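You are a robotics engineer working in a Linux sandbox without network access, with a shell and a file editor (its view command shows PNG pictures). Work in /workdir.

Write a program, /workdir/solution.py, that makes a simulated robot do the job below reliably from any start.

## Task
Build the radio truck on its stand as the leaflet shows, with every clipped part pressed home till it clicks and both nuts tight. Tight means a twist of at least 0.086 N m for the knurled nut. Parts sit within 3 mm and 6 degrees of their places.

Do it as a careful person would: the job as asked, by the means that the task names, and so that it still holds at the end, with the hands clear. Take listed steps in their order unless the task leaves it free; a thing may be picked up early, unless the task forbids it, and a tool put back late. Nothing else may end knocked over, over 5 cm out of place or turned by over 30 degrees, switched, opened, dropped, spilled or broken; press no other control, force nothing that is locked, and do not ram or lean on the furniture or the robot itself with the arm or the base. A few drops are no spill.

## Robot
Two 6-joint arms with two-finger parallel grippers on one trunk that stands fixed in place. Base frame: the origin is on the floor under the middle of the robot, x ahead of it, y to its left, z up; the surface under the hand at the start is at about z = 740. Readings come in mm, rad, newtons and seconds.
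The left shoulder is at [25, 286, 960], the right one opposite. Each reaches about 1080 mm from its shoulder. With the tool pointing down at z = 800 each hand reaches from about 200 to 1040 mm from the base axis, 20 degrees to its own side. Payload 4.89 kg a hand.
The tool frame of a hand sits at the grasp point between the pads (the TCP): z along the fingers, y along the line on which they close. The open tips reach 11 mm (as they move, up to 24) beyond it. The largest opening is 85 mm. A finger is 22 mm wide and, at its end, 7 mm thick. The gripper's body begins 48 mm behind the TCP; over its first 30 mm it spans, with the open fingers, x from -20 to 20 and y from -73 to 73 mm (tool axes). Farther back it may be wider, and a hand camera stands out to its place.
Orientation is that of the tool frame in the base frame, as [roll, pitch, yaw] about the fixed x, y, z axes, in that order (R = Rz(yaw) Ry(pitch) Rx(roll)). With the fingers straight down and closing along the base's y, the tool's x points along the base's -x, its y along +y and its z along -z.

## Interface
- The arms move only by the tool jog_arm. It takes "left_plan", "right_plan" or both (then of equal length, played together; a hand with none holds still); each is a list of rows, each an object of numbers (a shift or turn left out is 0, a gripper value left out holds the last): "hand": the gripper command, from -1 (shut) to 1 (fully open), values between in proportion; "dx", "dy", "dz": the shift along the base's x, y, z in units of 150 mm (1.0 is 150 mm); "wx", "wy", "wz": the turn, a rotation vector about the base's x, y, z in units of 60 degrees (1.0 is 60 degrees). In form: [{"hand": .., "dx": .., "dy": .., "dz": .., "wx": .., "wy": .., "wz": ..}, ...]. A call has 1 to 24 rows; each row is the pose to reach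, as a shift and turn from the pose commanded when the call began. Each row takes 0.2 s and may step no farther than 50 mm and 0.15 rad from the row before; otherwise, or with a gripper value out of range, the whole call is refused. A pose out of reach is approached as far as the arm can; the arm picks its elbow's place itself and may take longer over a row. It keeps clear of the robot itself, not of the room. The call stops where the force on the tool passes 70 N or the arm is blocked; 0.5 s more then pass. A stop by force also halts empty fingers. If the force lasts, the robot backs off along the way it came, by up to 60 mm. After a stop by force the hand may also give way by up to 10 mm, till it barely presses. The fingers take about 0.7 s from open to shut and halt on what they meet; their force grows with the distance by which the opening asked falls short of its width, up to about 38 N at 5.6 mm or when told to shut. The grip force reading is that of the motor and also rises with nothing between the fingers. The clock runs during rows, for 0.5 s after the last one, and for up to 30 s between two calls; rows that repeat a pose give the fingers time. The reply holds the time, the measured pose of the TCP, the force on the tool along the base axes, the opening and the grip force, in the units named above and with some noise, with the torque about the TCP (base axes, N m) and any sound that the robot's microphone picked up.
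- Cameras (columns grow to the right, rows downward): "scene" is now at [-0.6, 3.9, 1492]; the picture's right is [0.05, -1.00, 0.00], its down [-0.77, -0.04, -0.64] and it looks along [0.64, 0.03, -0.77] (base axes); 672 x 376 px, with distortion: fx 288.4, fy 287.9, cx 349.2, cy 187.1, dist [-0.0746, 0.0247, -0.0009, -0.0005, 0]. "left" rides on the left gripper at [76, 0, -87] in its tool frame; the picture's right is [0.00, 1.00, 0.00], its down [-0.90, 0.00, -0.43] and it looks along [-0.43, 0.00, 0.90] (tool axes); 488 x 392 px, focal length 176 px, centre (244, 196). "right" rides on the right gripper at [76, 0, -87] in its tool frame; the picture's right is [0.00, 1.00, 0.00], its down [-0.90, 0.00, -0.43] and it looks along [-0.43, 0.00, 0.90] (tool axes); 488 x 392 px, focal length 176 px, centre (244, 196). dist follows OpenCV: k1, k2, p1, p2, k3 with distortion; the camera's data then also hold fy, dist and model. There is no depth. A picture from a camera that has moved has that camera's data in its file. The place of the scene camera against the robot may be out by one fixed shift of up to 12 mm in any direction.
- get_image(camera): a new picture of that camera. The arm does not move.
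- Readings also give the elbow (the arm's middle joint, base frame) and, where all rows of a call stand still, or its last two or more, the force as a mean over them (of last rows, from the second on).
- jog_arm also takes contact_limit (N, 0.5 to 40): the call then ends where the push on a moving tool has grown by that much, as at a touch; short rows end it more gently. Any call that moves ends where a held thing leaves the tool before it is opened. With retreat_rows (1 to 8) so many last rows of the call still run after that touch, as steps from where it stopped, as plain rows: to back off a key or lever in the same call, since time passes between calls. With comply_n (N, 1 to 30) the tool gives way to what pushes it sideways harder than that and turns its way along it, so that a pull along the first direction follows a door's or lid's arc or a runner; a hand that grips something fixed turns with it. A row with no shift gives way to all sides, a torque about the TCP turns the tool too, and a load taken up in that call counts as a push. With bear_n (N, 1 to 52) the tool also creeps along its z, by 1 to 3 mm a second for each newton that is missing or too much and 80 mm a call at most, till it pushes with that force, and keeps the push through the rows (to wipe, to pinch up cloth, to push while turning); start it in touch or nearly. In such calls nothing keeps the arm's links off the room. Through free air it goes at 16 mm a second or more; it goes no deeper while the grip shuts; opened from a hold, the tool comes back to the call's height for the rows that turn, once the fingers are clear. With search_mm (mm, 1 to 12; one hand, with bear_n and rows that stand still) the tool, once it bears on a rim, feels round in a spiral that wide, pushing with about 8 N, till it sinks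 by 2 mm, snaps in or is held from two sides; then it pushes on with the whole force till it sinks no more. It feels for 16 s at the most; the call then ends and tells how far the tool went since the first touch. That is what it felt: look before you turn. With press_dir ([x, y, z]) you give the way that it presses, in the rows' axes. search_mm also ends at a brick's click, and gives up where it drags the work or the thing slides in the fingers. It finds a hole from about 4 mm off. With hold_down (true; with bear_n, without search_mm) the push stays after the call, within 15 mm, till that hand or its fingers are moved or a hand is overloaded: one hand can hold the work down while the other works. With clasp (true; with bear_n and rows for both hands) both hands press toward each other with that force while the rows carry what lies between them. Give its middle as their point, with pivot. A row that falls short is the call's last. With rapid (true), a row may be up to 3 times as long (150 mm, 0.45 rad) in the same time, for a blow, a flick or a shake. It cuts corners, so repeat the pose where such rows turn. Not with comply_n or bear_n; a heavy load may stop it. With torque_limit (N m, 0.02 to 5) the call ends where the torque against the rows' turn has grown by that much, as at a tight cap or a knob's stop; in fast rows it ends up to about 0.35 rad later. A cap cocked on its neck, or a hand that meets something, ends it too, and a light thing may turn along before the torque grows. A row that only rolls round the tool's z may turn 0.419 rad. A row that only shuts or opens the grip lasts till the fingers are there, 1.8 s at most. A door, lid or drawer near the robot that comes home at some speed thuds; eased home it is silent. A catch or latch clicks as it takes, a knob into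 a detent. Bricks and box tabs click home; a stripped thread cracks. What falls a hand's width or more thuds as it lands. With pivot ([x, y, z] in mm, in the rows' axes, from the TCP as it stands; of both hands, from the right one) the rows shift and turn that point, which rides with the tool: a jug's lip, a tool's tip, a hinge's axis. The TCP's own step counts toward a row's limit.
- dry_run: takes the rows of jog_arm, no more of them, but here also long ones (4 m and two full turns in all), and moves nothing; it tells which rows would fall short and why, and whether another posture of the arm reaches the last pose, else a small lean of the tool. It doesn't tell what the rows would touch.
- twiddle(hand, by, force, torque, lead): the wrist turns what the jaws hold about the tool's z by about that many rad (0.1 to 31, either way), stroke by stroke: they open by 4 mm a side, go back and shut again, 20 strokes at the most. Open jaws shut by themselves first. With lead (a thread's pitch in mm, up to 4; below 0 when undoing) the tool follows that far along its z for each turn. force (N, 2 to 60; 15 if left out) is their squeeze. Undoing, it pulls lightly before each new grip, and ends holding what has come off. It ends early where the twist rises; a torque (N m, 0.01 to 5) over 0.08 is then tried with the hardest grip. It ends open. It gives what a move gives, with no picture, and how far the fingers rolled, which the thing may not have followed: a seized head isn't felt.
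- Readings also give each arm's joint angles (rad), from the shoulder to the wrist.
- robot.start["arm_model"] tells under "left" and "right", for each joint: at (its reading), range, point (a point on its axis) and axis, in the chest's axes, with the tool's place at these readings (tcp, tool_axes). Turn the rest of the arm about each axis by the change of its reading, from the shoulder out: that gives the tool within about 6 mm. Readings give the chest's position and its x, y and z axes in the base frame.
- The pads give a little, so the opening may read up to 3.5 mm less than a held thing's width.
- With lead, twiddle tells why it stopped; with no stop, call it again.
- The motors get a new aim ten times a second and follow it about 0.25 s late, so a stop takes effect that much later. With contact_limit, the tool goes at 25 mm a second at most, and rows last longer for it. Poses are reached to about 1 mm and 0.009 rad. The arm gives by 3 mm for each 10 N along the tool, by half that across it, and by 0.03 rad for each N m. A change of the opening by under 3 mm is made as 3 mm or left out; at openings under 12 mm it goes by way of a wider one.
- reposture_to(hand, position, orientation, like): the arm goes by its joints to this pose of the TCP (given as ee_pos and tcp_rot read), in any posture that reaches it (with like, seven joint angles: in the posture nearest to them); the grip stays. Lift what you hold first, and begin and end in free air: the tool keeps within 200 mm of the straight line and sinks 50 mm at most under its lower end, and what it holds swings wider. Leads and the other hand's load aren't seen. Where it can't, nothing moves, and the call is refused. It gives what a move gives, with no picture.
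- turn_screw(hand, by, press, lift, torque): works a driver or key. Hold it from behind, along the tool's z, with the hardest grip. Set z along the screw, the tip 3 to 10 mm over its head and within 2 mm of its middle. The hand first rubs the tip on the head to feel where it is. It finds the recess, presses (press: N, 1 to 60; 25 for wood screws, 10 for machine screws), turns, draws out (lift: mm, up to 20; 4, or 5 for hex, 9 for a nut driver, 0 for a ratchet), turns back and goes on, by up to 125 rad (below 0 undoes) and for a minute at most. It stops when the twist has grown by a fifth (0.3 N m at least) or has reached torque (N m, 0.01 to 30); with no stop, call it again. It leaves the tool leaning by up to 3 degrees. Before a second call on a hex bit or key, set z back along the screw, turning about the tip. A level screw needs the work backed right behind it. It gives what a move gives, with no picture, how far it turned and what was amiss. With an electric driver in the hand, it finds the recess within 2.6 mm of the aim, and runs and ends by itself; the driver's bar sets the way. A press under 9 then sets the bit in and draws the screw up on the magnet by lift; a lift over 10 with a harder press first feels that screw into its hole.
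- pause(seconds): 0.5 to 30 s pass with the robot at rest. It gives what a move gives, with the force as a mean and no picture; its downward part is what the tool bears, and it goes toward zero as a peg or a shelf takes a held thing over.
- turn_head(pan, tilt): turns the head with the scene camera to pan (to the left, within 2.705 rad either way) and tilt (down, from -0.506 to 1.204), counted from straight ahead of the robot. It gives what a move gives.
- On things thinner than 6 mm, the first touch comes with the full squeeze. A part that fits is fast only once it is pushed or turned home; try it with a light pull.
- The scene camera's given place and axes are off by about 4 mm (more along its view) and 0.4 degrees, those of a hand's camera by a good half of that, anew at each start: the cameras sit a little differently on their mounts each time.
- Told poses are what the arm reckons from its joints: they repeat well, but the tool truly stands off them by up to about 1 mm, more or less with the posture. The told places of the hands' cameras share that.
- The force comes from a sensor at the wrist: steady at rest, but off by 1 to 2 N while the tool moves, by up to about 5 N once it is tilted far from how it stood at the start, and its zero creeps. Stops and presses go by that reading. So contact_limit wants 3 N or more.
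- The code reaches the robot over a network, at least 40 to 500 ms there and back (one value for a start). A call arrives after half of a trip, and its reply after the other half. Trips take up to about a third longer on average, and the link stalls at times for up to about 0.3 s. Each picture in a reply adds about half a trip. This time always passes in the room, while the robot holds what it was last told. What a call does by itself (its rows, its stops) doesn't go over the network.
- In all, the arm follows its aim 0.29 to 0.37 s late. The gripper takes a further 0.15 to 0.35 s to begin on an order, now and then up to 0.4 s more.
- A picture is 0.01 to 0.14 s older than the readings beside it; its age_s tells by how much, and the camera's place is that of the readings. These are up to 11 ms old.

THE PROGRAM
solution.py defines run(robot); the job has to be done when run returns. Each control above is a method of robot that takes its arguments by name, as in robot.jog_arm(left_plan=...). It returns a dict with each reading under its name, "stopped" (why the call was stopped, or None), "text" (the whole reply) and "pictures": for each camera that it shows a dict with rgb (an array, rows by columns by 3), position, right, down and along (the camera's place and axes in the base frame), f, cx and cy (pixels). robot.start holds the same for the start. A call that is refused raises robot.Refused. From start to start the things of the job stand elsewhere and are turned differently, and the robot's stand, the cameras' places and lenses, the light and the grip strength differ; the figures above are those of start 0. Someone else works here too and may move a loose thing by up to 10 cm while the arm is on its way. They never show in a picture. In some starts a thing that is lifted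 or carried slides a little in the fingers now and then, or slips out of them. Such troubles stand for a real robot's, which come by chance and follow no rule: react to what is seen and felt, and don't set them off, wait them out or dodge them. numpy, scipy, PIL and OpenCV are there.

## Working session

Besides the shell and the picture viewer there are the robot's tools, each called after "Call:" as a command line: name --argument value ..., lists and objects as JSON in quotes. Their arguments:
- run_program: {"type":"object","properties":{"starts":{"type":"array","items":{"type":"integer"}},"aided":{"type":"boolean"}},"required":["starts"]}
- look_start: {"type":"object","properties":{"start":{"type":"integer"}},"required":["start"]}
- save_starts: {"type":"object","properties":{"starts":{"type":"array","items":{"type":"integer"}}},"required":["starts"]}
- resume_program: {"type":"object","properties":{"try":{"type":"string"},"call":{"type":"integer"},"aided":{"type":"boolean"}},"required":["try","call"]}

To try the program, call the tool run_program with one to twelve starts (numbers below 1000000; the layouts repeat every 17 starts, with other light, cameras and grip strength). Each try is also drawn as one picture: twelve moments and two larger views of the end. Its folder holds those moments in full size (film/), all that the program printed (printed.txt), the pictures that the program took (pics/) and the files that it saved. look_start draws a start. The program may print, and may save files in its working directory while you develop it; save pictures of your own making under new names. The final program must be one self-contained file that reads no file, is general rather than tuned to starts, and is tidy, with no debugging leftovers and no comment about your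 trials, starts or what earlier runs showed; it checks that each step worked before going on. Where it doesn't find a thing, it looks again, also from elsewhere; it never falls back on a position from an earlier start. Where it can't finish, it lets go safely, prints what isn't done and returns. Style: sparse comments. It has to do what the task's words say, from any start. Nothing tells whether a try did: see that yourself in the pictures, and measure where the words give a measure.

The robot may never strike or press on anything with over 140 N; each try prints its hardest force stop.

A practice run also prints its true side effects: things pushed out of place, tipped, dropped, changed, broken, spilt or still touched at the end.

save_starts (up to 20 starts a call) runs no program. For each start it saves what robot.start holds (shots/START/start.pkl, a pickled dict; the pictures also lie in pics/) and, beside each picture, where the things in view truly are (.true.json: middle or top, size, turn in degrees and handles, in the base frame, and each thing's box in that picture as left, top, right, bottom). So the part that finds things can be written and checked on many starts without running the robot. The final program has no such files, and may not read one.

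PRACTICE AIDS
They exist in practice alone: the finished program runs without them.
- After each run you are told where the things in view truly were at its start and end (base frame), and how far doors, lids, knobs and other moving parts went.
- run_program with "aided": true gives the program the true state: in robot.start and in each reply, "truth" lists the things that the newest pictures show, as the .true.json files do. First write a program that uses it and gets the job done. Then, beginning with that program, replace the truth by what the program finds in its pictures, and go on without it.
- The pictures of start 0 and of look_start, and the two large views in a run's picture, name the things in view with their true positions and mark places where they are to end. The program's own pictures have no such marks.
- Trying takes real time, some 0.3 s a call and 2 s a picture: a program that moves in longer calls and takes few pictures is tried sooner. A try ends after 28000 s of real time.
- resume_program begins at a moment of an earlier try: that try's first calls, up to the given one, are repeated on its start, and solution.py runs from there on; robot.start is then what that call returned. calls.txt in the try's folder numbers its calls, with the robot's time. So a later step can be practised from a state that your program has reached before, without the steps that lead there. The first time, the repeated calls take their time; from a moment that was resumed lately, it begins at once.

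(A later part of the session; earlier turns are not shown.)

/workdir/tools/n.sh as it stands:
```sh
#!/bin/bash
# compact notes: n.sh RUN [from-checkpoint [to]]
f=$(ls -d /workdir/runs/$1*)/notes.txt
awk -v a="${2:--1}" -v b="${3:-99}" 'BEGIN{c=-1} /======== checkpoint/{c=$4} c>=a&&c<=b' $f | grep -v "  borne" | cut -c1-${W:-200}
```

Call:
run_program --starts '[113,114,115,116,117,118,107,110,112,122]' --aided true

```text
start 113: the program ran to its end; ended at 1988 s after 780 calls; force stops 0; side effects: none; picture: runs/035_start113/film.png
truly, at the start (base frame, mm): geared axle middle [675.0, 215.0, 784.0], turned -90.0 degrees; plain axle middle [541.0, 469.0, 778.0], turned 141.0 degrees; battery pack middle [689.0, 382.0, 763.0], turned -84.0 degrees; battery strap middle [688.0, 113.0, 760.0], turned -170.0 degrees; truck body middle [776.0, -345.0, 782.0], turned 47.0 degrees; truck motor middle [780.0, 282.0, 752.0], turned -104.0 degrees; axle keeper middle [428.0, 115.0, 759.0], turned -76.0 degrees; axle keeper middle [399.0, 182.0, 752.0], turned 116.0 degrees; steering servo middle [654.0, 470.0, 746.0], turned -146.0 degrees; receiver middle [483.0, 345.0, 762.0], turned -100.0 degrees; knurled nut middle [348.0, -27.0, 746.0], turned -177.0 degrees; knurled nut middle [478.0, 175.0, 760.0], turned 83.0 degrees; bumper middle [415.0, -104.0, 748.0], turned -109.0 degrees; bumper middle [434.0, -362.0, 748.0], turned 28.0 degrees; post stopper middle [417.0, -152.0, 747.0], turned 38.0 degrees; post stopper middle [468.0, -301.0, 761.0], turned 49.0 degrees
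truly, at the end (base frame, mm): geared axle middle [582.0, 78.0, 794.0], turned -90.0 degrees; plain axle middle [583.0, -95.0, 794.0], turned 90.0 degrees; truck body middle [584.0, -10.0, 831.0], turned -90.0 degrees; bumper middle [583.0, 119.0, 789.0], turned 90.0 degrees; bumper middle [584.0, -139.0, 789.0], turned 90.0 degrees; post stopper middle [583.0, 96.0, 832.0], turned 54.0 degrees; post stopper middle [584.0, -114.0, 832.0], turned 89.0 degrees; spoiler middle [583.0, 66.0, 842.0], turned -89.0 degrees; lamp bar middle [584.0, -14.0, 861.0], turned -90.0 degrees; aerial tube middle [611.0, -76.0, 888.0], turned -59.0 degrees; racing car middle [490.0, -556.0, 758.0], turned -82.0 degrees
undone []

start 114: the program ran to its end; ended at 831 s after 331 calls; force stops 0; side effects: none; picture: runs/035_start114/film.png
truly, at the start (base frame, mm): geared axle middle [757.0, 412.0, 784.0], turned -6.0 degrees; plain axle middle [789.0, 196.0, 784.0], turned 175.0 degrees; battery pack middle [764.0, 527.0, 763.0], turned -77.0 degrees; battery strap middle [560.0, 73.0, 760.0], turned -107.0 degrees; truck body middle [793.0, -215.0, 784.0], turned -90.0 degrees; truck motor middle [501.0, 234.0, 752.0], turned -32.0 degrees; axle keeper middle [498.0, 52.0, 752.0], turned 168.0 degrees; axle keeper middle [582.0, 520.0, 766.0], turned -67.0 degrees; steering servo middle [711.0, 553.0, 751.0], turned -178.0 degrees; receiver middle [542.0, 169.0, 748.0], turned -99.0 degrees; knurled nut middle [636.0, 172.0, 760.0], turned 160.0 degrees; knurled nut middle [611.0, -5.0, 760.0], turned -12.0 degrees; bumper middle [666.0, -236.0, 762.0], turned 140.0 degrees; bumper middle [799.0, 53.0, 762.0], turned 33.0 degrees; post stopper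 middle [632.0, -45.0, 761.0], turned -128.0 degrees; post stopper middle [673.0, -160.0, 761.0], turned 144.0 degrees
truly, at the end (base frame, mm): geared axle middle [683.0, 177.0, 794.0], turned -90.0 degrees; plain axle middle [684.0, 4.0, 794.0], turned 90.0 degrees; battery pack middle [628.0, 452.0, 763.0], turned 150.0 degrees; battery strap middle [560.0, 73.0, 760.0], turned -107.0 degrees; truck body middle [793.0, -215.0, 784.0], turned -90.0 degrees; truck motor middle [684.0, 157.0, 794.0], turned -89.0 degrees; axle keeper middle [683.0, 5.0, 809.0], turned -90.0 degrees; axle keeper middle [683.0, 178.0, 809.0], turned 90.0 degrees; steering servo middle [485.0, 415.0, 746.0], turned -90.0 degrees; receiver middle [698.0, 35.0, 789.0], turned -90.0 degrees; knurled nut middle [496.0, 235.0, 746.0], turned 94.0 degrees; knurled nut middle [497.0, -42.0, 746.0], turned 29.0 degrees; bumper middle [666.0, -236.0, 762.0], turned 140.0 degrees; bumper middle [799.0, 53.0, 762.0], turned 33.0 degrees; post stopper middle [486.0, -185.0, 747.0], turned -180.0 degrees; post stopper middle [673.0, -160.0, 761.0], turned 144.0 degrees
undone ['servo', 'battery', 'strap', 'nut', 'nut', 'bumper', 'bumper', 'body', 'stopper', 'stopper', 'aerial', 'lamp bar', 'spoiler']

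start 115: the program ran to its end; ended at 2210 s after 863 calls; force stops 0; side effects: none; picture: runs/035_start115/film.png
truly, at the start (base frame, mm): geared axle middle [825.0, 315.0, 784.0], turned -90.0 degrees; plain axle middle [825.0, 400.0, 784.0], turned -90.0 degrees; battery pack middle [553.0, 410.0, 749.0], turned 27.0 degrees; battery strap middle [807.0, 210.0, 760.0], turned 121.0 degrees; truck body middle [922.0, -247.0, 783.0], turned 38.0 degrees; truck motor middle [752.0, 510.0, 766.0], turned -34.0 degrees; axle keeper middle [842.0, 487.0, 766.0], turned 133.0 degrees; axle keeper middle [615.0, 298.0, 766.0], turned 15.0 degrees; steering servo middle [677.0, 485.0, 760.0], turned -19.0 degrees; receiver middle [655.0, 555.0, 748.0], turned -70.0 degrees; knurled nut middle [696.0, 319.0, 760.0], turned 110.0 degrees; knurled nut middle [518.0, 97.0, 746.0], turned 136.0 degrees; bumper middle [553.0, -103.0, 748.0], turned -32.0 degrees; bumper middle [590.0, 116.0, 756.0], turned 136.0 degrees; post stopper middle [653.0, 232.0, 761.0], turned -129.0 degrees; post stopper middle [666.0, 122.0, 761.0], turned -59.0 degrees
truly, at the end (base frame, mm): geared axle middle [732.0, 178.0, 794.0], turned -89.0 degrees; plain axle middle [734.0, 5.0, 794.0], turned 90.0 degrees; truck body middle [734.0, 90.0, 831.0], turned -90.0 degrees; bumper middle [734.0, -39.0, 789.0], turned 90.0 degrees; bumper middle [733.0, 219.0, 789.0], turned 90.0 degrees; spoiler middle [733.0, 166.0, 842.0], turned -90.0 degrees; lamp bar middle [734.0, 86.0, 861.0], turned -89.0 degrees; aerial tube middle [761.0, 24.0, 888.0], turned 92.0 degrees
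undone []

start 116: the program ran to its end; ended at 1732 s after 656 calls; force stops 0; side effects: none; picture: runs/035_start116/film.png
truly, at the start (base frame, mm): geared axle middle [725.0, 265.0, 784.0], turned -90.0 degrees; plain axle middle [771.0, 393.0, 784.0], turned 41.0 degrees; battery pack middle [482.0, 448.0, 749.0], turned 88.0 degrees; battery strap middle [567.0, -61.0, 760.0], turned 91.0 degrees; truck body middle [743.0, -265.0, 784.0], turned -90.0 degrees; truck motor middle [633.0, 414.0, 766.0], turned 167.0 degrees; axle keeper middle [444.0, 219.0, 750.0], turned 141.0 degrees; axle keeper middle [754.0, 189.0, 766.0], turned 91.0 degrees; steering servo middle [493.0, 302.0, 751.0], turned 108.0 degrees; receiver middle [475.0, 109.0, 748.0], turned 27.0 degrees; knurled nut middle [695.0, 212.0, 760.0], turned 156.0 degrees; knurled nut middle [767.0, 127.0, 760.0], turned -130.0 degrees; bumper middle [480.0, 33.0, 755.0], turned -50.0 degrees; bumper middle [710.0, -14.0, 762.0], turned -129.0 degrees; post stopper middle [498.0, -99.0, 747.0], turned 93.0 degrees; post stopper middle [788.0, -2.0, 761.0], turned -32.0 degrees
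truly, at the end (base frame, mm): geared axle middle [634.0, 128.0, 794.0], turned -89.0 degrees; plain axle middle [634.0, -45.0, 794.0], turned -90.0 degrees; battery pack middle [633.0, 48.0, 790.0], turned 91.0 degrees; battery strap middle [633.0, 49.0, 806.0], turned 90.0 degrees; truck body middle [634.0, 40.0, 831.0], turned -90.0 degrees; axle keeper middle [634.0, -45.0, 809.0], turned 90.0 degrees; steering servo middle [617.0, -15.0, 796.0], turned -90.0 degrees; receiver middle [648.0, -15.0, 789.0], turned -90.0 degrees; knurled nut middle [633.0, 9.0, 809.0], turned 129.0 degrees; bumper middle [634.0, -89.0, 789.0], turned -90.0 degrees; bumper middle [633.0, 169.0, 789.0], turned -90.0 degrees; post stopper middle [633.0, 146.0, 832.0], turned 124.0 degrees; post stopper middle [634.0, -64.0, 832.0], turned -20.0 degrees; spoiler middle [633.0, 116.0, 842.0], turned -90.0 degrees; lamp bar middle [634.0, 36.0, 861.0], turned -90.0 degrees; aerial tube middle [661.0, -26.0, 888.0], turned -66.0 degrees
undone []

start 117: the program ran to its end; ended at 1865 s after 679 calls; force stops 0; side effects: none; picture: runs/035_start117/film.png
truly, at the start (base frame, mm): geared axle middle [725.0, 215.0, 784.0], turned -90.0 degrees; plain axle middle [566.0, 248.0, 784.0], turned 70.0 degrees; battery pack middle [599.0, 487.0, 749.0], turned 155.0 degrees; battery strap middle [718.0, 77.0, 760.0], turned 59.0 degrees; truck body middle [743.0, -315.0, 784.0], turned -90.0 degrees; truck motor middle [539.0, 139.0, 766.0], turned 123.0 degrees; axle keeper middle [489.0, 341.0, 759.0], turned -88.0 degrees; axle keeper middle [781.0, 381.0, 766.0], turned 21.0 degrees; steering servo middle [513.0, 69.0, 760.0], turned -99.0 degrees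; receiver middle [635.0, 353.0, 762.0], turned -115.0 degrees; knurled nut middle [488.0, 4.0, 746.0], turned 153.0 degrees; knurled nut middle [679.0, -299.0, 760.0], turned -140.0 degrees; bumper middle [533.0, -438.0, 762.0], turned 162.0 degrees; bumper middle [827.0, -301.0, 756.0], turned -58.0 degrees; post stopper middle [584.0, -8.0, 761.0], turned 61.0 degrees; post stopper middle [512.0, -355.0, 761.0], turned 97.0 degrees
truly, at the end (base frame, mm): geared axle middle [633.0, 78.0, 794.0], turned -90.0 degrees; plain axle middle [634.0, -95.0, 794.0], turned 91.0 degrees; truck body middle [633.0, -11.0, 831.0], turned -90.0 degrees; bumper middle [633.0, 119.0, 789.0], turned -90.0 degrees; bumper middle [634.0, -139.0, 789.0], turned 90.0 degrees; post stopper middle [633.0, 96.0, 832.0], turned 117.0 degrees; spoiler middle [633.0, 65.0, 842.0], turned -90.0 degrees; lamp bar middle [633.0, -15.0, 861.0], turned -90.0 degrees; aerial tube middle [661.0, -76.0, 888.0], turned 3.0 degrees
undone []

start 118: the program ran to its end; ended at 663 s after 296 calls; force stops 0; side effects: none; picture: runs/035_start118/film.png
truly, at the start (base frame, mm): geared axle middle [788.0, 351.0, 784.0], turned 151.0 degrees; plain axle middle [445.0, 358.0, 770.0], turned 168.0 degrees; battery pack middle [726.0, 484.0, 763.0], turned 121.0 degrees; battery strap middle [796.0, 58.0, 760.0], turned -96.0 degrees; truck body middle [819.0, -319.0, 783.0], turned 126.0 degrees; truck motor middle [652.0, 516.0, 752.0], turned -67.0 degrees; axle keeper middle [510.0, 93.0, 759.0], turned 64.0 degrees; axle keeper middle [581.0, 513.0, 750.0], turned -92.0 degrees; steering servo middle [555.0, 354.0, 760.0], turned -149.0 degrees; receiver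 middle [726.0, 88.0, 762.0], turned -99.0 degrees; knurled nut middle [793.0, -119.0, 760.0], turned -45.0 degrees; knurled nut middle [507.0, 16.0, 760.0], turned 57.0 degrees; bumper middle [542.0, -361.0, 762.0], turned -57.0 degrees; bumper middle [594.0, -237.0, 762.0], turned 88.0 degrees; post stopper middle [640.0, -136.0, 761.0], turned -173.0 degrees; post stopper middle [776.0, 177.0, 761.0], turned -118.0 degrees
truly, at the end (base frame, mm): geared axle middle [633.0, 129.0, 794.0], turned -90.0 degrees; plain axle middle [634.0, -45.0, 794.0], turned 90.0 degrees; battery pack middle [726.0, 484.0, 763.0], turned 121.0 degrees; battery strap middle [796.0, 58.0, 760.0], turned -96.0 degrees; truck body middle [819.0, -319.0, 783.0], turned 126.0 degrees; truck motor middle [634.0, 107.0, 794.0], turned -90.0 degrees; axle keeper middle [633.0, 128.0, 809.0], turned -90.0 degrees; axle keeper middle [438.0, 365.0, 750.0], turned 0.0 degrees; steering servo middle [555.0, 354.0, 760.0], turned -149.0 degrees; receiver middle [446.0, 197.0, 748.0], turned 0.0 degrees; knurled nut middle [793.0, -119.0, 760.0], turned -45.0 degrees; knurled nut middle [507.0, 16.0, 760.0], turned 57.0 degrees; bumper middle [542.0, -361.0, 762.0], turned -57.0 degrees; bumper middle [594.0, -237.0, 762.0], turned 88.0 degrees; post stopper middle [640.0, -136.0, 761.0], turned -173.0 degrees; spoiler middle [492.0, -105.0, 757.0], turned -155.0 degrees
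undone ['keeper', 'receiver', 'servo', 'battery', 'strap', 'nut', 'nut', 'bumper', 'bumper', 'body', 'stopper', 'stopper', 'aerial', 'lamp bar', 'spoiler']

start 107: the program ran to its end; ended at 1628 s after 633 calls; force stops 0; side effects: none; picture: runs/035_start107/film.png
truly, at the start (base frame, mm): geared axle middle [566.0, 264.0, 778.0], turned -86.0 degrees; plain axle middle [844.0, 534.0, 778.0], turned -1.0 degrees; battery pack middle [636.0, 511.0, 763.0], turned -175.0 degrees; battery strap middle [843.0, 246.0, 760.0], turned 97.0 degrees; truck body middle [872.0, -266.0, 784.0], turned -118.0 degrees; truck motor middle [788.0, 355.0, 766.0], turned 99.0 degrees; axle keeper middle [592.0, 359.0, 759.0], turned -68.0 degrees; axle keeper middle [749.0, 562.0, 752.0], turned -97.0 degrees; steering servo middle [613.0, 458.0, 760.0], turned 167.0 degrees; receiver middle [795.0, 254.0, 762.0], turned 14.0 degrees; knurled nut middle [538.0, 37.0, 746.0], turned 131.0 degrees; knurled nut middle [674.0, 155.0, 760.0], turned -128.0 degrees; bumper middle [636.0, 88.0, 762.0], turned -148.0 degrees; bumper middle [612.0, -297.0, 762.0], turned -13.0 degrees; post stopper middle [841.0, -44.0, 761.0], turned -176.0 degrees; post stopper middle [811.0, -15.0, 761.0], turned -13.0 degrees
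truly, at the end (base frame, mm): geared axle middle [733.0, 178.0, 794.0], turned -90.0 degrees; plain axle middle [733.0, 5.0, 794.0], turned -90.0 degrees; battery pack middle [733.0, 98.0, 790.0], turned 90.0 degrees; battery strap middle [733.0, 99.0, 806.0], turned 90.0 degrees; truck body middle [734.0, 90.0, 831.0], turned -90.0 degrees; axle keeper middle [734.0, 178.0, 809.0], turned 90.0 degrees; knurled nut middle [733.0, 137.0, 809.0], turned 79.0 degrees; bumper middle [734.0, 219.0, 789.0], turned 90.0 degrees; bumper middle [733.0, -39.0, 789.0], turned 90.0 degrees; spoiler middle [734.0, 166.0, 842.0], turned -90.0 degrees; lamp bar middle [734.0, 86.0, 861.0], turned -90.0 degrees; aerial tube middle [760.0, 24.0, 888.0], turned -72.0 degrees
undone []

start 110: the program ran to its end; ended at 2612 s after 1282 calls; force stops 0; side effects: none; picture: runs/035_start110/film.png
truly, at the start (base frame, mm): geared axle middle [533.0, 550.0, 770.0], turned -69.0 degrees; plain axle middle [725.0, 300.0, 784.0], turned -90.0 degrees; battery pack middle [586.0, 159.0, 763.0], turned 165.0 degrees; battery strap middle [719.0, 104.0, 760.0], turned -13.0 degrees; truck body middle [783.0, -406.0, 784.0], turned 135.0 degrees; truck motor middle [761.0, 403.0, 766.0], turned 77.0 degrees; axle keeper middle [489.0, 172.0, 759.0], turned -76.0 degrees; axle keeper middle [832.0, 310.0, 750.0], turned 4.0 degrees; steering servo middle [487.0, 67.0, 751.0], turned -7.0 degrees; receiver middle [459.0, 284.0, 748.0], turned 12.0 degrees; knurled nut middle [729.0, 6.0, 760.0], turned -70.0 degrees; knurled nut middle [461.0, -134.0, 746.0], turned 141.0 degrees; bumper middle [557.0, -36.0, 762.0], turned 153.0 degrees; bumper middle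 [730.0, -179.0, 762.0], turned -6.0 degrees; post stopper middle [683.0, -211.0, 761.0], turned 149.0 degrees; post stopper middle [795.0, 138.0, 761.0], turned 96.0 degrees
truly, at the end (base frame, mm): geared axle middle [633.0, 77.0, 794.0], turned 90.0 degrees; plain axle middle [633.0, -96.0, 794.0], turned 90.0 degrees; battery pack middle [633.0, -3.0, 790.0], turned 90.0 degrees; battery strap middle [316.0, 8.0, 746.0], turned -111.0 degrees; truck body middle [783.0, -406.0, 784.0], turned 135.0 degrees; truck motor middle [633.0, 58.0, 794.0], turned -90.0 degrees; axle keeper middle [633.0, -95.0, 809.0], turned -90.0 degrees; axle keeper middle [633.0, 78.0, 809.0], turned -90.0 degrees; steering servo middle [617.0, -65.0, 796.0], turned -90.0 degrees; receiver middle [648.0, -65.0, 789.0], turned -90.0 degrees; knurled nut middle [461.0, -134.0, 746.0], turned 141.0 degrees; bumper middle [447.0, -34.0, 748.0], turned -150.0 degrees; bumper middle [730.0, -179.0, 762.0], turned -6.0 degrees; post stopper middle [795.0, 138.0, 761.0], turned 96.0 degrees; spoiler middle [476.0, -324.0, 757.0], turned -49.0 degrees; lamp bar middle [621.0, -395.0, 760.0], turned 135.0 degrees
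undone ['strap', 'nut', 'nut', 'bumper', 'bumper', 'body', 'stopper', 'stopper', 'aerial', 'lamp bar', 'spoiler']

start 112: the program ran to its end; ended at 1786 s after 720 calls; force stops 0; side effects: none; picture: runs/035_start112/film.png
truly, at the start (base frame, mm): geared axle middle [675.0, 315.0, 784.0], turned -90.0 degrees; plain axle middle [418.0, 406.0, 770.0], turned 170.0 degrees; battery pack middle [558.0, 475.0, 763.0], turned 111.0 degrees; battery strap middle [661.0, 155.0, 760.0], turned -88.0 degrees; truck body middle [753.0, -172.0, 784.0], turned 179.0 degrees; truck motor middle [678.0, 569.0, 761.0], turned 165.0 degrees; axle keeper middle [469.0, 298.0, 759.0], turned 89.0 degrees; axle keeper middle [646.0, 409.0, 766.0], turned -50.0 degrees; steering servo middle [565.0, 535.0, 760.0], turned -20.0 degrees; receiver middle [776.0, 337.0, 748.0], turned 0.0 degrees; knurled nut middle [663.0, -96.0, 760.0], turned 127.0 degrees; knurled nut middle [543.0, -77.0, 760.0], turned -111.0 degrees; bumper middle [553.0, -148.0, 762.0], turned -118.0 degrees; bumper middle [435.0, -249.0, 748.0], turned 30.0 degrees; post stopper middle [722.0, 139.0, 761.0], turned 133.0 degrees; post stopper middle [467.0, 161.0, 761.0], turned 78.0 degrees
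truly, at the end (base frame, mm): geared axle middle [582.0, 178.0, 794.0], turned -89.0 degrees; plain axle middle [585.0, 5.0, 794.0], turned 91.0 degrees; truck body middle [583.0, 91.0, 831.0], turned -90.0 degrees; bumper middle [582.0, 219.0, 789.0], turned -90.0 degrees; bumper middle [584.0, -39.0, 789.0], turned -90.0 degrees; post stopper middle [582.0, 196.0, 832.0], turned 150.0 degrees; post stopper middle [584.0, -14.0, 832.0], turned 59.0 degrees; spoiler middle [583.0, 167.0, 842.0], turned -89.0 degrees; lamp bar middle [583.0, 87.0, 861.0], turned -89.0 degrees; aerial tube middle [611.0, 25.0, 888.0], turned -117.0 degrees; racing car middle [490.0, -456.0, 758.0], turned -82.0 degrees; car controller middle [580.0, -455.0, 756.0], turned -96.0 degrees
undone []

start 122: the program ran to its end; ended at 2354 s after 919 calls; force stops 0; side effects: none; picture: runs/035_start122/film.png
truly, at the start (base frame, mm): geared axle middle [510.0, 355.0, 770.0], turned 177.0 degrees; plain axle middle [802.0, 83.0, 784.0], turned -163.0 degrees; battery pack middle [685.0, 333.0, 763.0], turned 166.0 degrees; battery strap middle [547.0, 165.0, 759.0], turned -3.0 degrees; truck body middle [793.0, -315.0, 784.0], turned -90.0 degrees; truck motor middle [502.0, 228.0, 752.0], turned 50.0 degrees; axle keeper middle [804.0, 428.0, 766.0], turned 113.0 degrees; axle keeper middle [798.0, 200.0, 766.0], turned -57.0 degrees; steering servo middle [750.0, 301.0, 760.0], turned 83.0 degrees; receiver middle [535.0, 121.0, 748.0], turned -11.0 degrees; knurled nut middle [621.0, 80.0, 760.0], turned 75.0 degrees; bumper middle [704.0, -218.0, 762.0], turned -32.0 degrees; bumper middle [814.0, -41.0, 762.0], turned 2.0 degrees; post stopper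 middle [642.0, -145.0, 761.0], turned 78.0 degrees; post stopper middle [573.0, -216.0, 761.0], turned 95.0 degrees; spoiler middle [712.0, -342.0, 771.0], turned -169.0 degrees
truly, at the end (base frame, mm): geared axle middle [681.0, 78.0, 798.0], turned -97.0 degrees; plain axle middle [666.0, -94.0, 800.0], turned 98.0 degrees; battery pack middle [673.0, -2.0, 795.0], turned 85.0 degrees; battery strap middle [674.0, -2.0, 811.0], turned -96.0 degrees; truck body middle [793.0, -315.0, 784.0], turned -90.0 degrees; truck motor middle [678.0, 58.0, 798.0], turned -94.0 degrees; axle keeper middle [667.0, -94.0, 815.0], turned 85.0 degrees; axle keeper middle [682.0, 78.0, 813.0], turned -95.0 degrees; steering servo middle [652.0, -63.0, 805.0], turned -95.0 degrees; receiver middle [681.0, -66.0, 793.0], turned -95.0 degrees; knurled nut middle [672.0, -41.0, 815.0], turned 48.0 degrees; knurled nut middle [678.0, 37.0, 814.0], turned -105.0 degrees; bumper middle [704.0, -218.0, 762.0], turned -32.0 degrees; bumper middle [814.0, -41.0, 762.0], turned 2.0 degrees; post stopper middle [630.0, -273.0, 761.0], turned 56.0 degrees; post stopper middle [573.0, -216.0, 761.0], turned 95.0 degrees
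undone ['nut', 'bumper', 'bumper', 'body', 'stopper', 'stopper', 'aerial', 'lamp bar', 'spoiler']
```

```bash
cd /workdir; W=230 tools/n.sh 035_start114 6 | head -70; echo; W=230 tools/n.sh 035_start118 4 | head -70
```

```text
[277] ======== checkpoint 6 servo cpu 129
[283] examine servo [84, 85, 86] [-460.5 32.9 -27.9] [93.7 40.5 -175.1] s0.51 m0.84 moved 6.8
[289] examine battery [87, 88, 89] [-436.9 81.2 -18. ] [-0. -0. 13.2] s0.67 m0.75 moved 0.3
[289] -- lay open battery left [0. 0. 20.6] [180. 0. 180.] 32 1.4
[291] hover 90 [0. 0.5 -0.2 -0.1 -0. -0.1] s0.82 l146 [0.9 0.1]
[294] gripped 31.9 32 [-0.3 -0. 0.5] [0.6 -0.3 -0.2]
[297] held 91 battery [-0.2 -0. 1.3 0.2 1. -0.2] s0.76 l128 [0.5 0. ] first 0.00
[299] put [-360. -54. -17.9] [0. 0. 60.] [0. 0.4 -0.1] [-0.3 -0.3 -0.4]
[301] !! TROUBLE there is no room to take the servo
[308] examine servo [92, 93, 94] [-463. 29. -29.8] [130.4 -0.7 -87.3] s0.78 m0.90 moved 4.8
[308] -- lay open servo left [0. 19.2 -15.2] [0. -45. 90.] 23 6.6
[311] hover 95 [-0.4 -0. -0.1 -0. 0. -0. ] s0.77 l59 [0.9 0.1]
[313] settled [-0.6 1. -0.3 -0.3 0.2 -0.1] [-0.4 0.2 0.4 -0.2 0.3 -0.3]
[315] gripped 23.2 23 [-0.7 0. -0.2] [0. 0. -0.3]
[318] held 96 servo [0.1 -0. -0.3 0.2 1.2 -0.2] s0.79 l42 [0.8 0.1] first 0.00
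[320] put [-324. -198.1 -33.6] [100. 0. -0.] [0. 0.1 -0. ] [0.8 -0.1 0.6]
[328] examine servo [97, 98, 99] [-324.2 -197.8 -34.8] [90. 0. 0.7] s0.75 m0.88 moved 1.3
[328] -- lay open servo left [0. 22.2 6.9] [180. 60. 90.] 23 10.1
[328] !! TROUBLE the left arm has no clear way
[329] -- lay open servo left [0. 23.9 7.9] [180. 60. 90.] 23 10.1
[329] !! TROUBLE the left arm has no clear way
[330] -- lay open servo left [0. 22.2 6.9] [180. 60. 90.] 23 9.9
[330] !! TROUBLE the left arm has no clear way
[330] -- lay open servo left [0. 22.2 6.9] [180. 60. 90.] 23 10.1
[330] !! TROUBLE the left arm has no clear way
[330] -- lay open servo left [0. 22.2 6.9] [180. 60. 90.] 23 10.1
[330] !! TROUBLE the left arm has no clear way
[330] -- lay open servo left [0. 22.2 6.9] [180. 60. 90.] 23 10.1
[330] !! TROUBLE the left arm has no clear way
[330] -- lay open servo left [0. 22.2 6.9] [180. 60. 90.] 23 9.7
[330] !! TROUBLE the left arm has no clear way
[330] -- lay open servo left [0. 22.2 6.9] [180. 60. 90.] 23 10.1
[330] !! TROUBLE the left arm has no clear way
[330] -- lay open servo left [0. 22.2 6.9] [180. 60. 90.] 23 9.8
[330] !! TROUBLE the left arm has no clear way
[330] -- lay open servo left [0. 23.9 7.9] [180. 60. 90.] 23 10.0
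[330] !! TROUBLE the left arm has no clear way
[330] -- lay open servo left [0. 22.2 6.9] [180. 60. 90.] 23 9.9
[330] !! TROUBLE the left arm has no clear way
[330] -- lay open servo left [0. 23.9 7.9] [180. 60. 90.] 23 10.2
[330] !! TROUBLE the left arm has no clear way
[330] -- lay open servo left [0. 22.2 6.9] [180. 60. 90.] 23 10.0
[330] !! TROUBLE the left arm has no clear way
[330] -- lay open servo left [0. 22.2 6.9] [180. 60. 90.] 23 9.8
[330] !! TROUBLE the left arm has no clear way
[330] -- lay open servo left [0. 22.2 6.9] [180. 60. 90.] 23 9.9
[330] !! TROUBLE the left arm has no clear way
[330] -- lay open servo left [0. 22.2 6.9] [180. 60. 90.] 23 10.1
[330] !! TROUBLE the left arm has no clear way
[330] -- lay open servo left [0. 22.2 6.9] [180. 60. 90.] 23 10.0
[330] !! TROUBLE the left arm has no clear way
[330] -- lay open servo left [0. 23.9 7.9] [180. 60. 90.] 23 10.3
[330] !! TROUBLE the left arm has no clear way
[330] -- lay open servo left [0. 23.9 7.9] [180. 60. 90.] 23 10.1
[330] !! TROUBLE the left arm has no clear way
[330] -- lay open servo left [0. 22.2 6.9] [180. 60. 90.] 23 9.8
[330] !! TROUBLE the left arm has no clear way
[330] -- lay open servo left [0. 22.2 6.9] [180. 60. 90.] 23 10.1
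[330] !! TROUBLE the left arm has no clear way
[330] !! END Traceback (most recent call last): File "solution.py", line 2047, in go try: k.build() ~~~~~~~^^ File "solution.py", line 1977, in build self.fit(step) ~~~~~~~~^^^^^^ File "solution.py", line 1958, in fit raise Stuck(
[331] DONE ['servo', 'battery', 'strap', 'nut', 'nut', 'bumper', 'bumper', 'body', 'stopper', 'stopper', 'aerial', 'lamp bar', 'spoiler'] cpu 412

[210] ======== checkpoint 4 keeper cpu 117
[216] examine keeper [70, 71, 72] [-468.4 -47.4 -31.5] [-0.6 -55. 10.2] s0.65 m0.89 moved 0.7
[216] -- lay open keeper left [8.5 0. 9.7] [180. -60. 180.] 69 8.2
[219] hover 73 [-0. -0.3 0. -0. -0. -0.1] s0.70 l127 [0.9 0.1]
[222] gripped 69.3 69 [0.2 0. -0.4] [-0.6 -0.7 1.4]
[225] held 74 keeper [-1.1 0. 1.1 -0.5 2.9 0.3] s0.68 l155 [1. 0.] first 0.00
[227] put [-336. -198. -29.2] [-0. -6.6 30. ] [-0.1 0.5 -0. ] [0.9 -0.4 2. ]
[235] examine keeper [75, 76, 77] [-366.9 -215.4 -29.5] [180. 0. 30.] s0.62 m0.92 moved 35.4
[235] -- lay open keeper left [1.7 0. -13.6] [0. -7.5 0. ] 69 5.8
[237] hover 78 [0.2 -0.2 0. -0. 0. 0.1] s0.61 l141 [0.9 0. ]
[240] gripped 69.3 69 [-0.1 0. 0.6] [-0.4 -0.8 3.8]
[243] held 79 keeper [0.2 -0. -0.5 0.2 -2.2 -0. ] s0.51 l129 [0.9 0. ] first 0.02
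[245] put [-336. -198. -29.1] [-180. -42.5 -120. ] [-0.6 -0.1 0.9] [1.5 -1. 1.9]
[253] examine keeper [80, 81, 82] [-334.1 -195.1 -29. ] [-180. -57.3 -118.6] s0.60 m0.86 moved 3.5
[253] -- lay open keeper left [12.7 0. -3.6] [0. -67.5 0. ] 69 7.2
[255] hover 83 [0.4 -0.2 -0. 0. -0. -0.2] s0.70 l116 [0.8 0. ]
[258] gripped 68.9 69 [0. 0. 0.] [-0.8 -1.1 1.3]
[261] held 84 keeper [0.1 -0. 0.1 -0.1 0.8 0.1] s0.66 l153 [0.9 0. ] first 0.00
[263] put [-324. -198. -30.1] [0. -71.8 90. ] [0.3 0.2 0.6] [1.3 -0.2 2.2]
[271] examine keeper [85, 86, 87] [-324.4 -194.8 -32. ] [0.8 -54.6 89. ] s0.64 m0.88 moved 3.7
[271] -- mount keeper right [2.9 0. 29.4] [180. -7.5 180. ] 32 10.5
[273] off aim [-6.8 -66.5 77.1 -5.1 4.6 -1.3] [2.3 0.7 -1.8]
[273] !! TROUBLE the right arm was stopped on its way
[274] -- mount keeper right [2.9 0. 29.4] [180. -7.5 180. ] 32 10.5
[275] off aim [-4.9 -54.6 91.1 -4.4 3.5 -1. ] [1.7 1.7 -0.9]
[275] !! TROUBLE the right arm was stopped on its way
[276] -- mount keeper right [2.9 0. 29.4] [180. -7.5 180. ] 32 10.5
[277] off aim [-4.2 -43.6 102.4 -3.6 2.8 -0.6] [1.9 1.4 -1.1]
[277] !! TROUBLE the right arm was stopped on its way
[277] -- mount keeper right [2.9 0. 29.4] [180. -7.5 180. ] 32 10.5
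[278] off aim [-4.2 -43.7 102.5 -3.5 2.8 -0.5] [1.8 1.6 -1.1]
[278] !! TROUBLE the right arm was stopped on its way
[278] -- mount keeper right [2.9 0. 29.4] [180. -7.5 180. ] 32 10.5
[279] off aim [-4.2 -43.7 102.5 -3.5 2.8 -0.5] [2.1 1.3 -1.3]
[279] !! TROUBLE the right arm was stopped on its way
[279] -- mount keeper right [2.9 0. 29.4] [180. -7.5 180. ] 32 10.5
[280] off aim [-4.2 -43.7 102.5 -3.5 2.8 -0.5] [1.9 1.3 -0.9]
[280] !! TROUBLE the right arm was stopped on its way
[280] -- mount keeper right [2.9 0. 29.4] [180. -7.5 180. ] 32 10.5
[281] off aim [-4.2 -43.7 102.5 -3.5 2.8 -0.5] [1.9 1.3 -1.1]
[281] !! TROUBLE the right arm was stopped on its way
[281] -- mount keeper right [2.9 0. 29.4] [180. -7.5 180. ] 32 10.5
[282] off aim [-4.2 -43.7 102.5 -3.5 2.8 -0.5] [1.7 1.2 -1. ]
[282] !! TROUBLE the right arm was stopped on its way
[282] -- mount keeper right [2.9 0. 29.4] [180. -7.5 180. ] 32 10.5
[283] off aim [-4.2 -43.7 102.5 -3.5 2.8 -0.5] [2.2 1.4 -1. ]
[283] !! TROUBLE the right arm was stopped on its way
[283] -- mount keeper right [2.9 0. 29.4] [180. -7.5 180. ] 32 10.5
[284] off aim [-4.2 -43.7 102.5 -3.5 2.8 -0.5] [1.9 1.2 -0.9]
[284] !! TROUBLE the right arm was stopped on its way
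[284] -- mount keeper right [2.9 0. 29.4] [180. -7.5 180. ] 32 10.5
[285] off aim [-4.2 -43.7 102.5 -3.5 2.8 -0.5] [1.7 1. -1.1]
[285] !! TROUBLE the right arm was stopped on its way
[285] -- mount keeper right [2.9 0. 29.4] [180. -7.5 180. ] 32 10.5
[286] off aim [-4.2 -43.7 102.5 -3.5 2.8 -0.5] [1.9 1.1 -0.9]
[286] !! TROUBLE the right arm was stopped on its way
[286] -- mount keeper right [2.9 0. 29.4] [180. -7.5 180. ] 32 10.5
[287] off aim [-4.2 -43.7 102.5 -3.5 2.8 -0.5] [2.1 1.2 -1. ]
[287] !! TROUBLE the right arm was stopped on its way
[287] -- mount keeper right [2.9 0. 29.4] [180. -7.5 180. ] 32 10.5
[288] off aim [-4.2 -43.7 102.5 -3.5 2.8 -0.5] [2.1 1. -1.2]
[288] !! TROUBLE the right arm was stopped on its way
[288] -- mount keeper right [2.9 0. 29.4] [180. -7.5 180. ] 32 10.5
[289] off aim [-4.2 -43.7 102.5 -3.5 2.8 -0.5] [2.1 1.1 -1. ]
[289] !! TROUBLE the right arm was stopped on its way
[289] -- mount keeper right [2.9 0. 29.4] [180. -7.5 180. ] 32 10.5
[290] off aim [-4.2 -43.7 102.5 -3.5 2.8 -0.5] [1.9 1. -1.1]
[290] !! TROUBLE the right arm was stopped on its way
[290] -- mount keeper right [2.9 0. 29.4] [180. -7.5 180. ] 32 10.5
[291] off aim [-4.2 -43.7 102.5 -3.5 2.8 -0.5] [2.1 1. -1.2]
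```

```bash
cd /workdir; W=210 tools/n.sh 035_start110 -1 1 | head -60; echo ....; W=210 tools/n.sh 035_start110 8 | head -70
```

```text
[19] calibrated right [633.1 -10.2 780.8] [-0. -0. -89.9] 0.67 [-2.2 -1.3 -1.4 -0.3 0.2 -0. ]
[50] calibrated left [633.5 -10.8 780.6] [-0. -0. -90.1] 0.49 [0.7 -0.4 6.3 0.3 0.2 0.1]
[68] leaflet [29.2 195.7 0.2] [-0. 0. -0.4] 0.8316035151821201
[68] standing aerial 0.66
[68] SURVEY 2 31 [('aerial', [256, 17, 36]), ('body', [399, 151, 5]), ('geared axle', [-560, -99, -11]), ('plain axle', [-309, 93, 3]), ('spoiler', [315, -158, -11]), ('battery', [-167, -46, -17]), ('keeper', [
[68] ======== checkpoint 0 motor cpu 71
[74] examine motor [32, 33, 34] [-412.8 128.1 -15.2] [0. -0. 167.6] s0.56 m0.66 moved 1.1
[74] -- mount motor left [5. 0. 17.4] [180. 0. 180.] 42 6.0
[76] hover 35 [-0.1 0.1 -0. 0. 0. 0.2] s0.51 l88 [0.6 0. ]
[79] gripped 41.6 42 [-0.5 -0. -0.3] [0.1 -0.3 -0.2]
[81] > jog_arm {} stopped in row 5 (left hand): the held thing left the tool | heard: thud
[81] !! TROUBLE the motor has slipped in the fingers
[96] followed truck [-0.4 0.5 -0.1 0. 0. 0.3] 0.66
[146] standing aerial 0.71
[146] SURVEY 36 65 [('aerial', [256, 17, 36]), ('body', [398, 154, 4]), ('geared axle', [-560, -99, -10]), ('plain axle', [-309, 92, 4]), ('spoiler', [315, -159, -15]), ('battery', [-168, -47, -17]), ('keeper',
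[152] examine motor [66, 67, 68] [-406.8 215.1 -28.7] [-0. 0. -5.8] s0.47 m0.70 moved 3.5
[152] -- mount motor left [5. 0. 17.4] [180. 0. 180.] 42 6.3
[154] hover 69 [0.5 -0.1 -0. 0. -0. -0.2] s0.54 l88 [0.8 0.1]
[157] gripped 41.6 42 [-0. 0. -0.1] [0.3 0.2 0.1]
[160] held 70 motor [0.3 0. 0.9 -0.1 -0.1 0.3] s0.45 l109 [0.7 0.9] first 0.00
[160] truck [0.5 -0.9 0.1 0. 0. -0.3] s0.49 l560
[162] > jog_arm {'contact_limit': 4}  | heard: snap
[162] touch [-0.1 0.6 0.7] [-0.5 3. 1.1]
[163] borne [-0.1 0.6 0.7] [-1.8 3.8 5.7]
[167] seated motor 71 [0.3 -0.2 0.2 0. -1.1 -0.5] s0.46 l93 {'snap'}
[167] ======== checkpoint 1 geared axle cpu 105
[173] examine geared axle [72, 73, 74] [-559.7 -99.5 -11.3] [-0. 0. -159.7] s0.43 m0.63 moved 1.5
[186] followed truck [-0.3 0.5 0. 0. 0. 0.2] 0.67
[235] standing aerial 0.68
[235] SURVEY 75 104 [('aerial', [256, 17, 36]), ('body', [399, 151, 4]), ('geared axle', [-311, 92, 3]), ('plain axle', [-590, -6, -10]), ('spoiler', [314, -157, -10]), ('battery', [-168, -47, -17]), ('keeper',
[241] examine geared axle [105, 106, 107] [-309.3 92.2 2.6] [-0. 0. 179.9] s0.37 m0.39 moved 1.4
[254] followed truck [0. 0.1 -0. 0. -0. -0. ] 0.67
[311] standing aerial 0.65
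[311] SURVEY 108 141 [('aerial', [256, 17, 36]), ('body', [398, 151, 4]), ('geared axle', [-561, -98, -11]), ('plain axle', [-310, 93, 4]), ('spoiler', [315, -157, -12]), ('battery', [-168, -48, -17]), ('keeper
[317] examine geared axle [142, 143, 144] [-559.7 -99.6 -11.2] [-0. -0. -159.5] s0.49 m0.68 moved 2.1
[317] -- mount geared axle left [0. 51.6 40.1] [180. 0. 180.] 24.7 3.8
[319] hover 145 [0.1 -0.3 0.2 0. -0. -0.1] s0.48 l309 [0.8 0.1]
[322] gripped 24.0 24.7 [-0.5 0. -0.9] [0.1 0.7 0.9]
[324] > jog_arm {} stopped in row 18 (left hand): the held thing left the tool | 
[324] !! TROUBLE the geared axle has slipped in the fingers
[338] followed truck [0.1 -0. 0. 0. -0. -0. ] 0.66
[388] standing aerial 0.63
[388] SURVEY 146 175 [('aerial', [256, 17, 36]), ('body', [398, 151, 5]), ('geared axle', [-300, -62, 7]), ('plain axle', [-309, 93, 4]), ('spoiler', [315, -157, -10]), ('battery', [-167, -46, -17]), ('keeper',
[394] examine strap [176, 177, 178] [-113.1 85.5 -27.1] [0. -0. -103.4] s0.64 m0.66 moved 1.4
[394] -- lay open strap left [0. 0. 29.] [180. 0. 180.] 7 1.4
[396] hover 179 [0.6 -0. -0.1 0. 0. -0.1] s0.74 l119 [0.8 0. ]
[399] gripped 8.0 7 [-0.5 -0. 0.3] [0.4 -0.1 0.8]
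[401] > jog_arm {} stopped in row 15 (left hand): the held thing left the tool | heard: thud
[401] !! TROUBLE the strap has slipped in the fingers
[416] followed truck [-0. -0. 0. -0. -0. 0.] 0.67
[465] standing aerial 0.57
[465] SURVEY 180 209 [('aerial', [256, 17, 36]), ('body', [399, 152, 5]), ('geared axle', [-301, -61, 6]), ('plain axle', [-310, 92, 3]), ('spoiler', [313, -158, -9]), ('battery', [-167, -46, -17]), ('keeper', 
[471] examine geared axle [210, 211, 212] [-298.4 -62.3 10.2] [-6.4 0. 100.7] s0.50 m0.71 moved 5.3
[471] -- mount geared axle left [0. -51.6 40.1] [180. 0. 180.] 24.7 2.1
[473] hover 213 [-0.2 0.6 -0. 0.1 0. -0. ] s0.54 l321 [0.8 0. ]
[476] gripped 24.0 24.7 [0.3 -0. -0.1] [0.3 0.9 0.6]
[479] held 214 geared axle [0.2 0.1 -0.5 -0.1 -1.1 -0.2] s0.43 l272 [0.8 0.2] first 0.00
[479] truck [0.7 -0.9 0.1 0. 0. -0. ] s0.46 l374
[481] touch [0.3 0.2 -0.3] [0.3 0.8 1.9]
[482] borne [0.3 -0. -0.4] [-1.2 4.2 6.5]
....
[902] ======== checkpoint 8 strap cpu 299
[909] examine strap [349, 350, 351] [384.4 -17.9 -23.2] [67. -1.1 135.4] s0.39 m0.11 moved 5.5
[922] followed truck [-0.3 1.3 0. -0. 0. 0.2] 0.64
[972] standing aerial 0.58
[972] SURVEY 352 381 [('aerial', [256, 17, 36]), ('body', [398, 150, 6]), ('spoiler', [313, -158, -9]), ('bumper', [170, 97, -18]), ('bumper', [24, -187, -32]), ('strap', [389, -17, -18]), ('lamp bar', [385, -1
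[979] examine strap [382, 383, 384] [387.3 -20.8 -23.4] [67.1 -4.9 131.8] s0.39 m0.14 moved 4.2
[992] followed truck [0.1 -0.1 0. -0. -0. 0. ] 0.63
[1047] standing aerial 0.65
[1047] SURVEY 385 417 [('aerial', [256, 17, 36]), ('body', [398, 151, 4]), ('spoiler', [314, -156, -12]), ('bumper', [169, 97, -18]), ('bumper', [25, -187, -32]), ('strap', [389, -16, -18]), ('lamp bar', [384, 
[1054] examine strap [418, 419, 420] [395.8 -14.5 -21.3] [-82.3 2.1 134.9] s0.35 m-0.01 moved 4.5
[1067] followed truck [-0.1 -0.1 0. -0. -0. -0. ] 0.63
[1122] standing aerial 0.65
[1122] SURVEY 421 453 [('aerial', [256, 17, 36]), ('body', [399, 151, 5]), ('spoiler', [314, -157, -10]), ('bumper', [170, 97, -19]), ('bumper', [24, -187, -32]), ('strap', [-597, -205, -29]), ('lamp bar', [386
[1128] examine strap [454, 455, 456] [-600.6 -213.7 -31.3] [144.1 4.6 -94.5] s0.32 m0.19 moved 13.6
[1141] followed truck [-0. 0.1 -0.1 -0. -0. 0. ] 0.64
[1196] standing aerial 0.74
[1196] SURVEY 457 489 [('aerial', [256, 17, 36]), ('body', [398, 150, 5]), ('spoiler', [314, -157, -9]), ('bumper', [169, 97, -18]), ('bumper', [24, -187, -31]), ('strap', [380, -6, -20]), ('lamp bar', [386, -1
[1203] examine strap [490, 491, 492] [387.9 -21.7 -24.2] [67.1 0.4 135.6] s0.36 m0.10 moved 17.0
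[1216] followed truck [-0. 0. -0. 0. -0. -0.] 0.64
[1271] standing aerial 0.65
[1271] SURVEY 493 525 [('aerial', [256, 17, 36]), ('body', [399, 150, 4]), ('spoiler', [314, -157, -7]), ('bumper', [169, 97, -18]), ('bumper', [25, -187, -32]), ('strap', [380, -7, -20]), ('lamp bar', [386, -1
[1279] examine strap [526, 527, 528] [382.8 -2.8 -25.9] [61.3 2.5 -45. ] s0.35 m-0.01 moved 2.9
[1279] !! END Traceback (most recent call last): File "solution.py", line 2047, in go try: k.build() ~~~~~~~^^ File "solution.py", line 1977, in build self.fit(step) ~~~~~~~~^^^^^^ File "solution.py", line 1942
[1281] DONE ['strap', 'nut', 'nut', 'bumper', 'bumper', 'body', 'stopper', 'stopper', 'aerial', 'lamp bar', 'spoiler'] cpu 359
```

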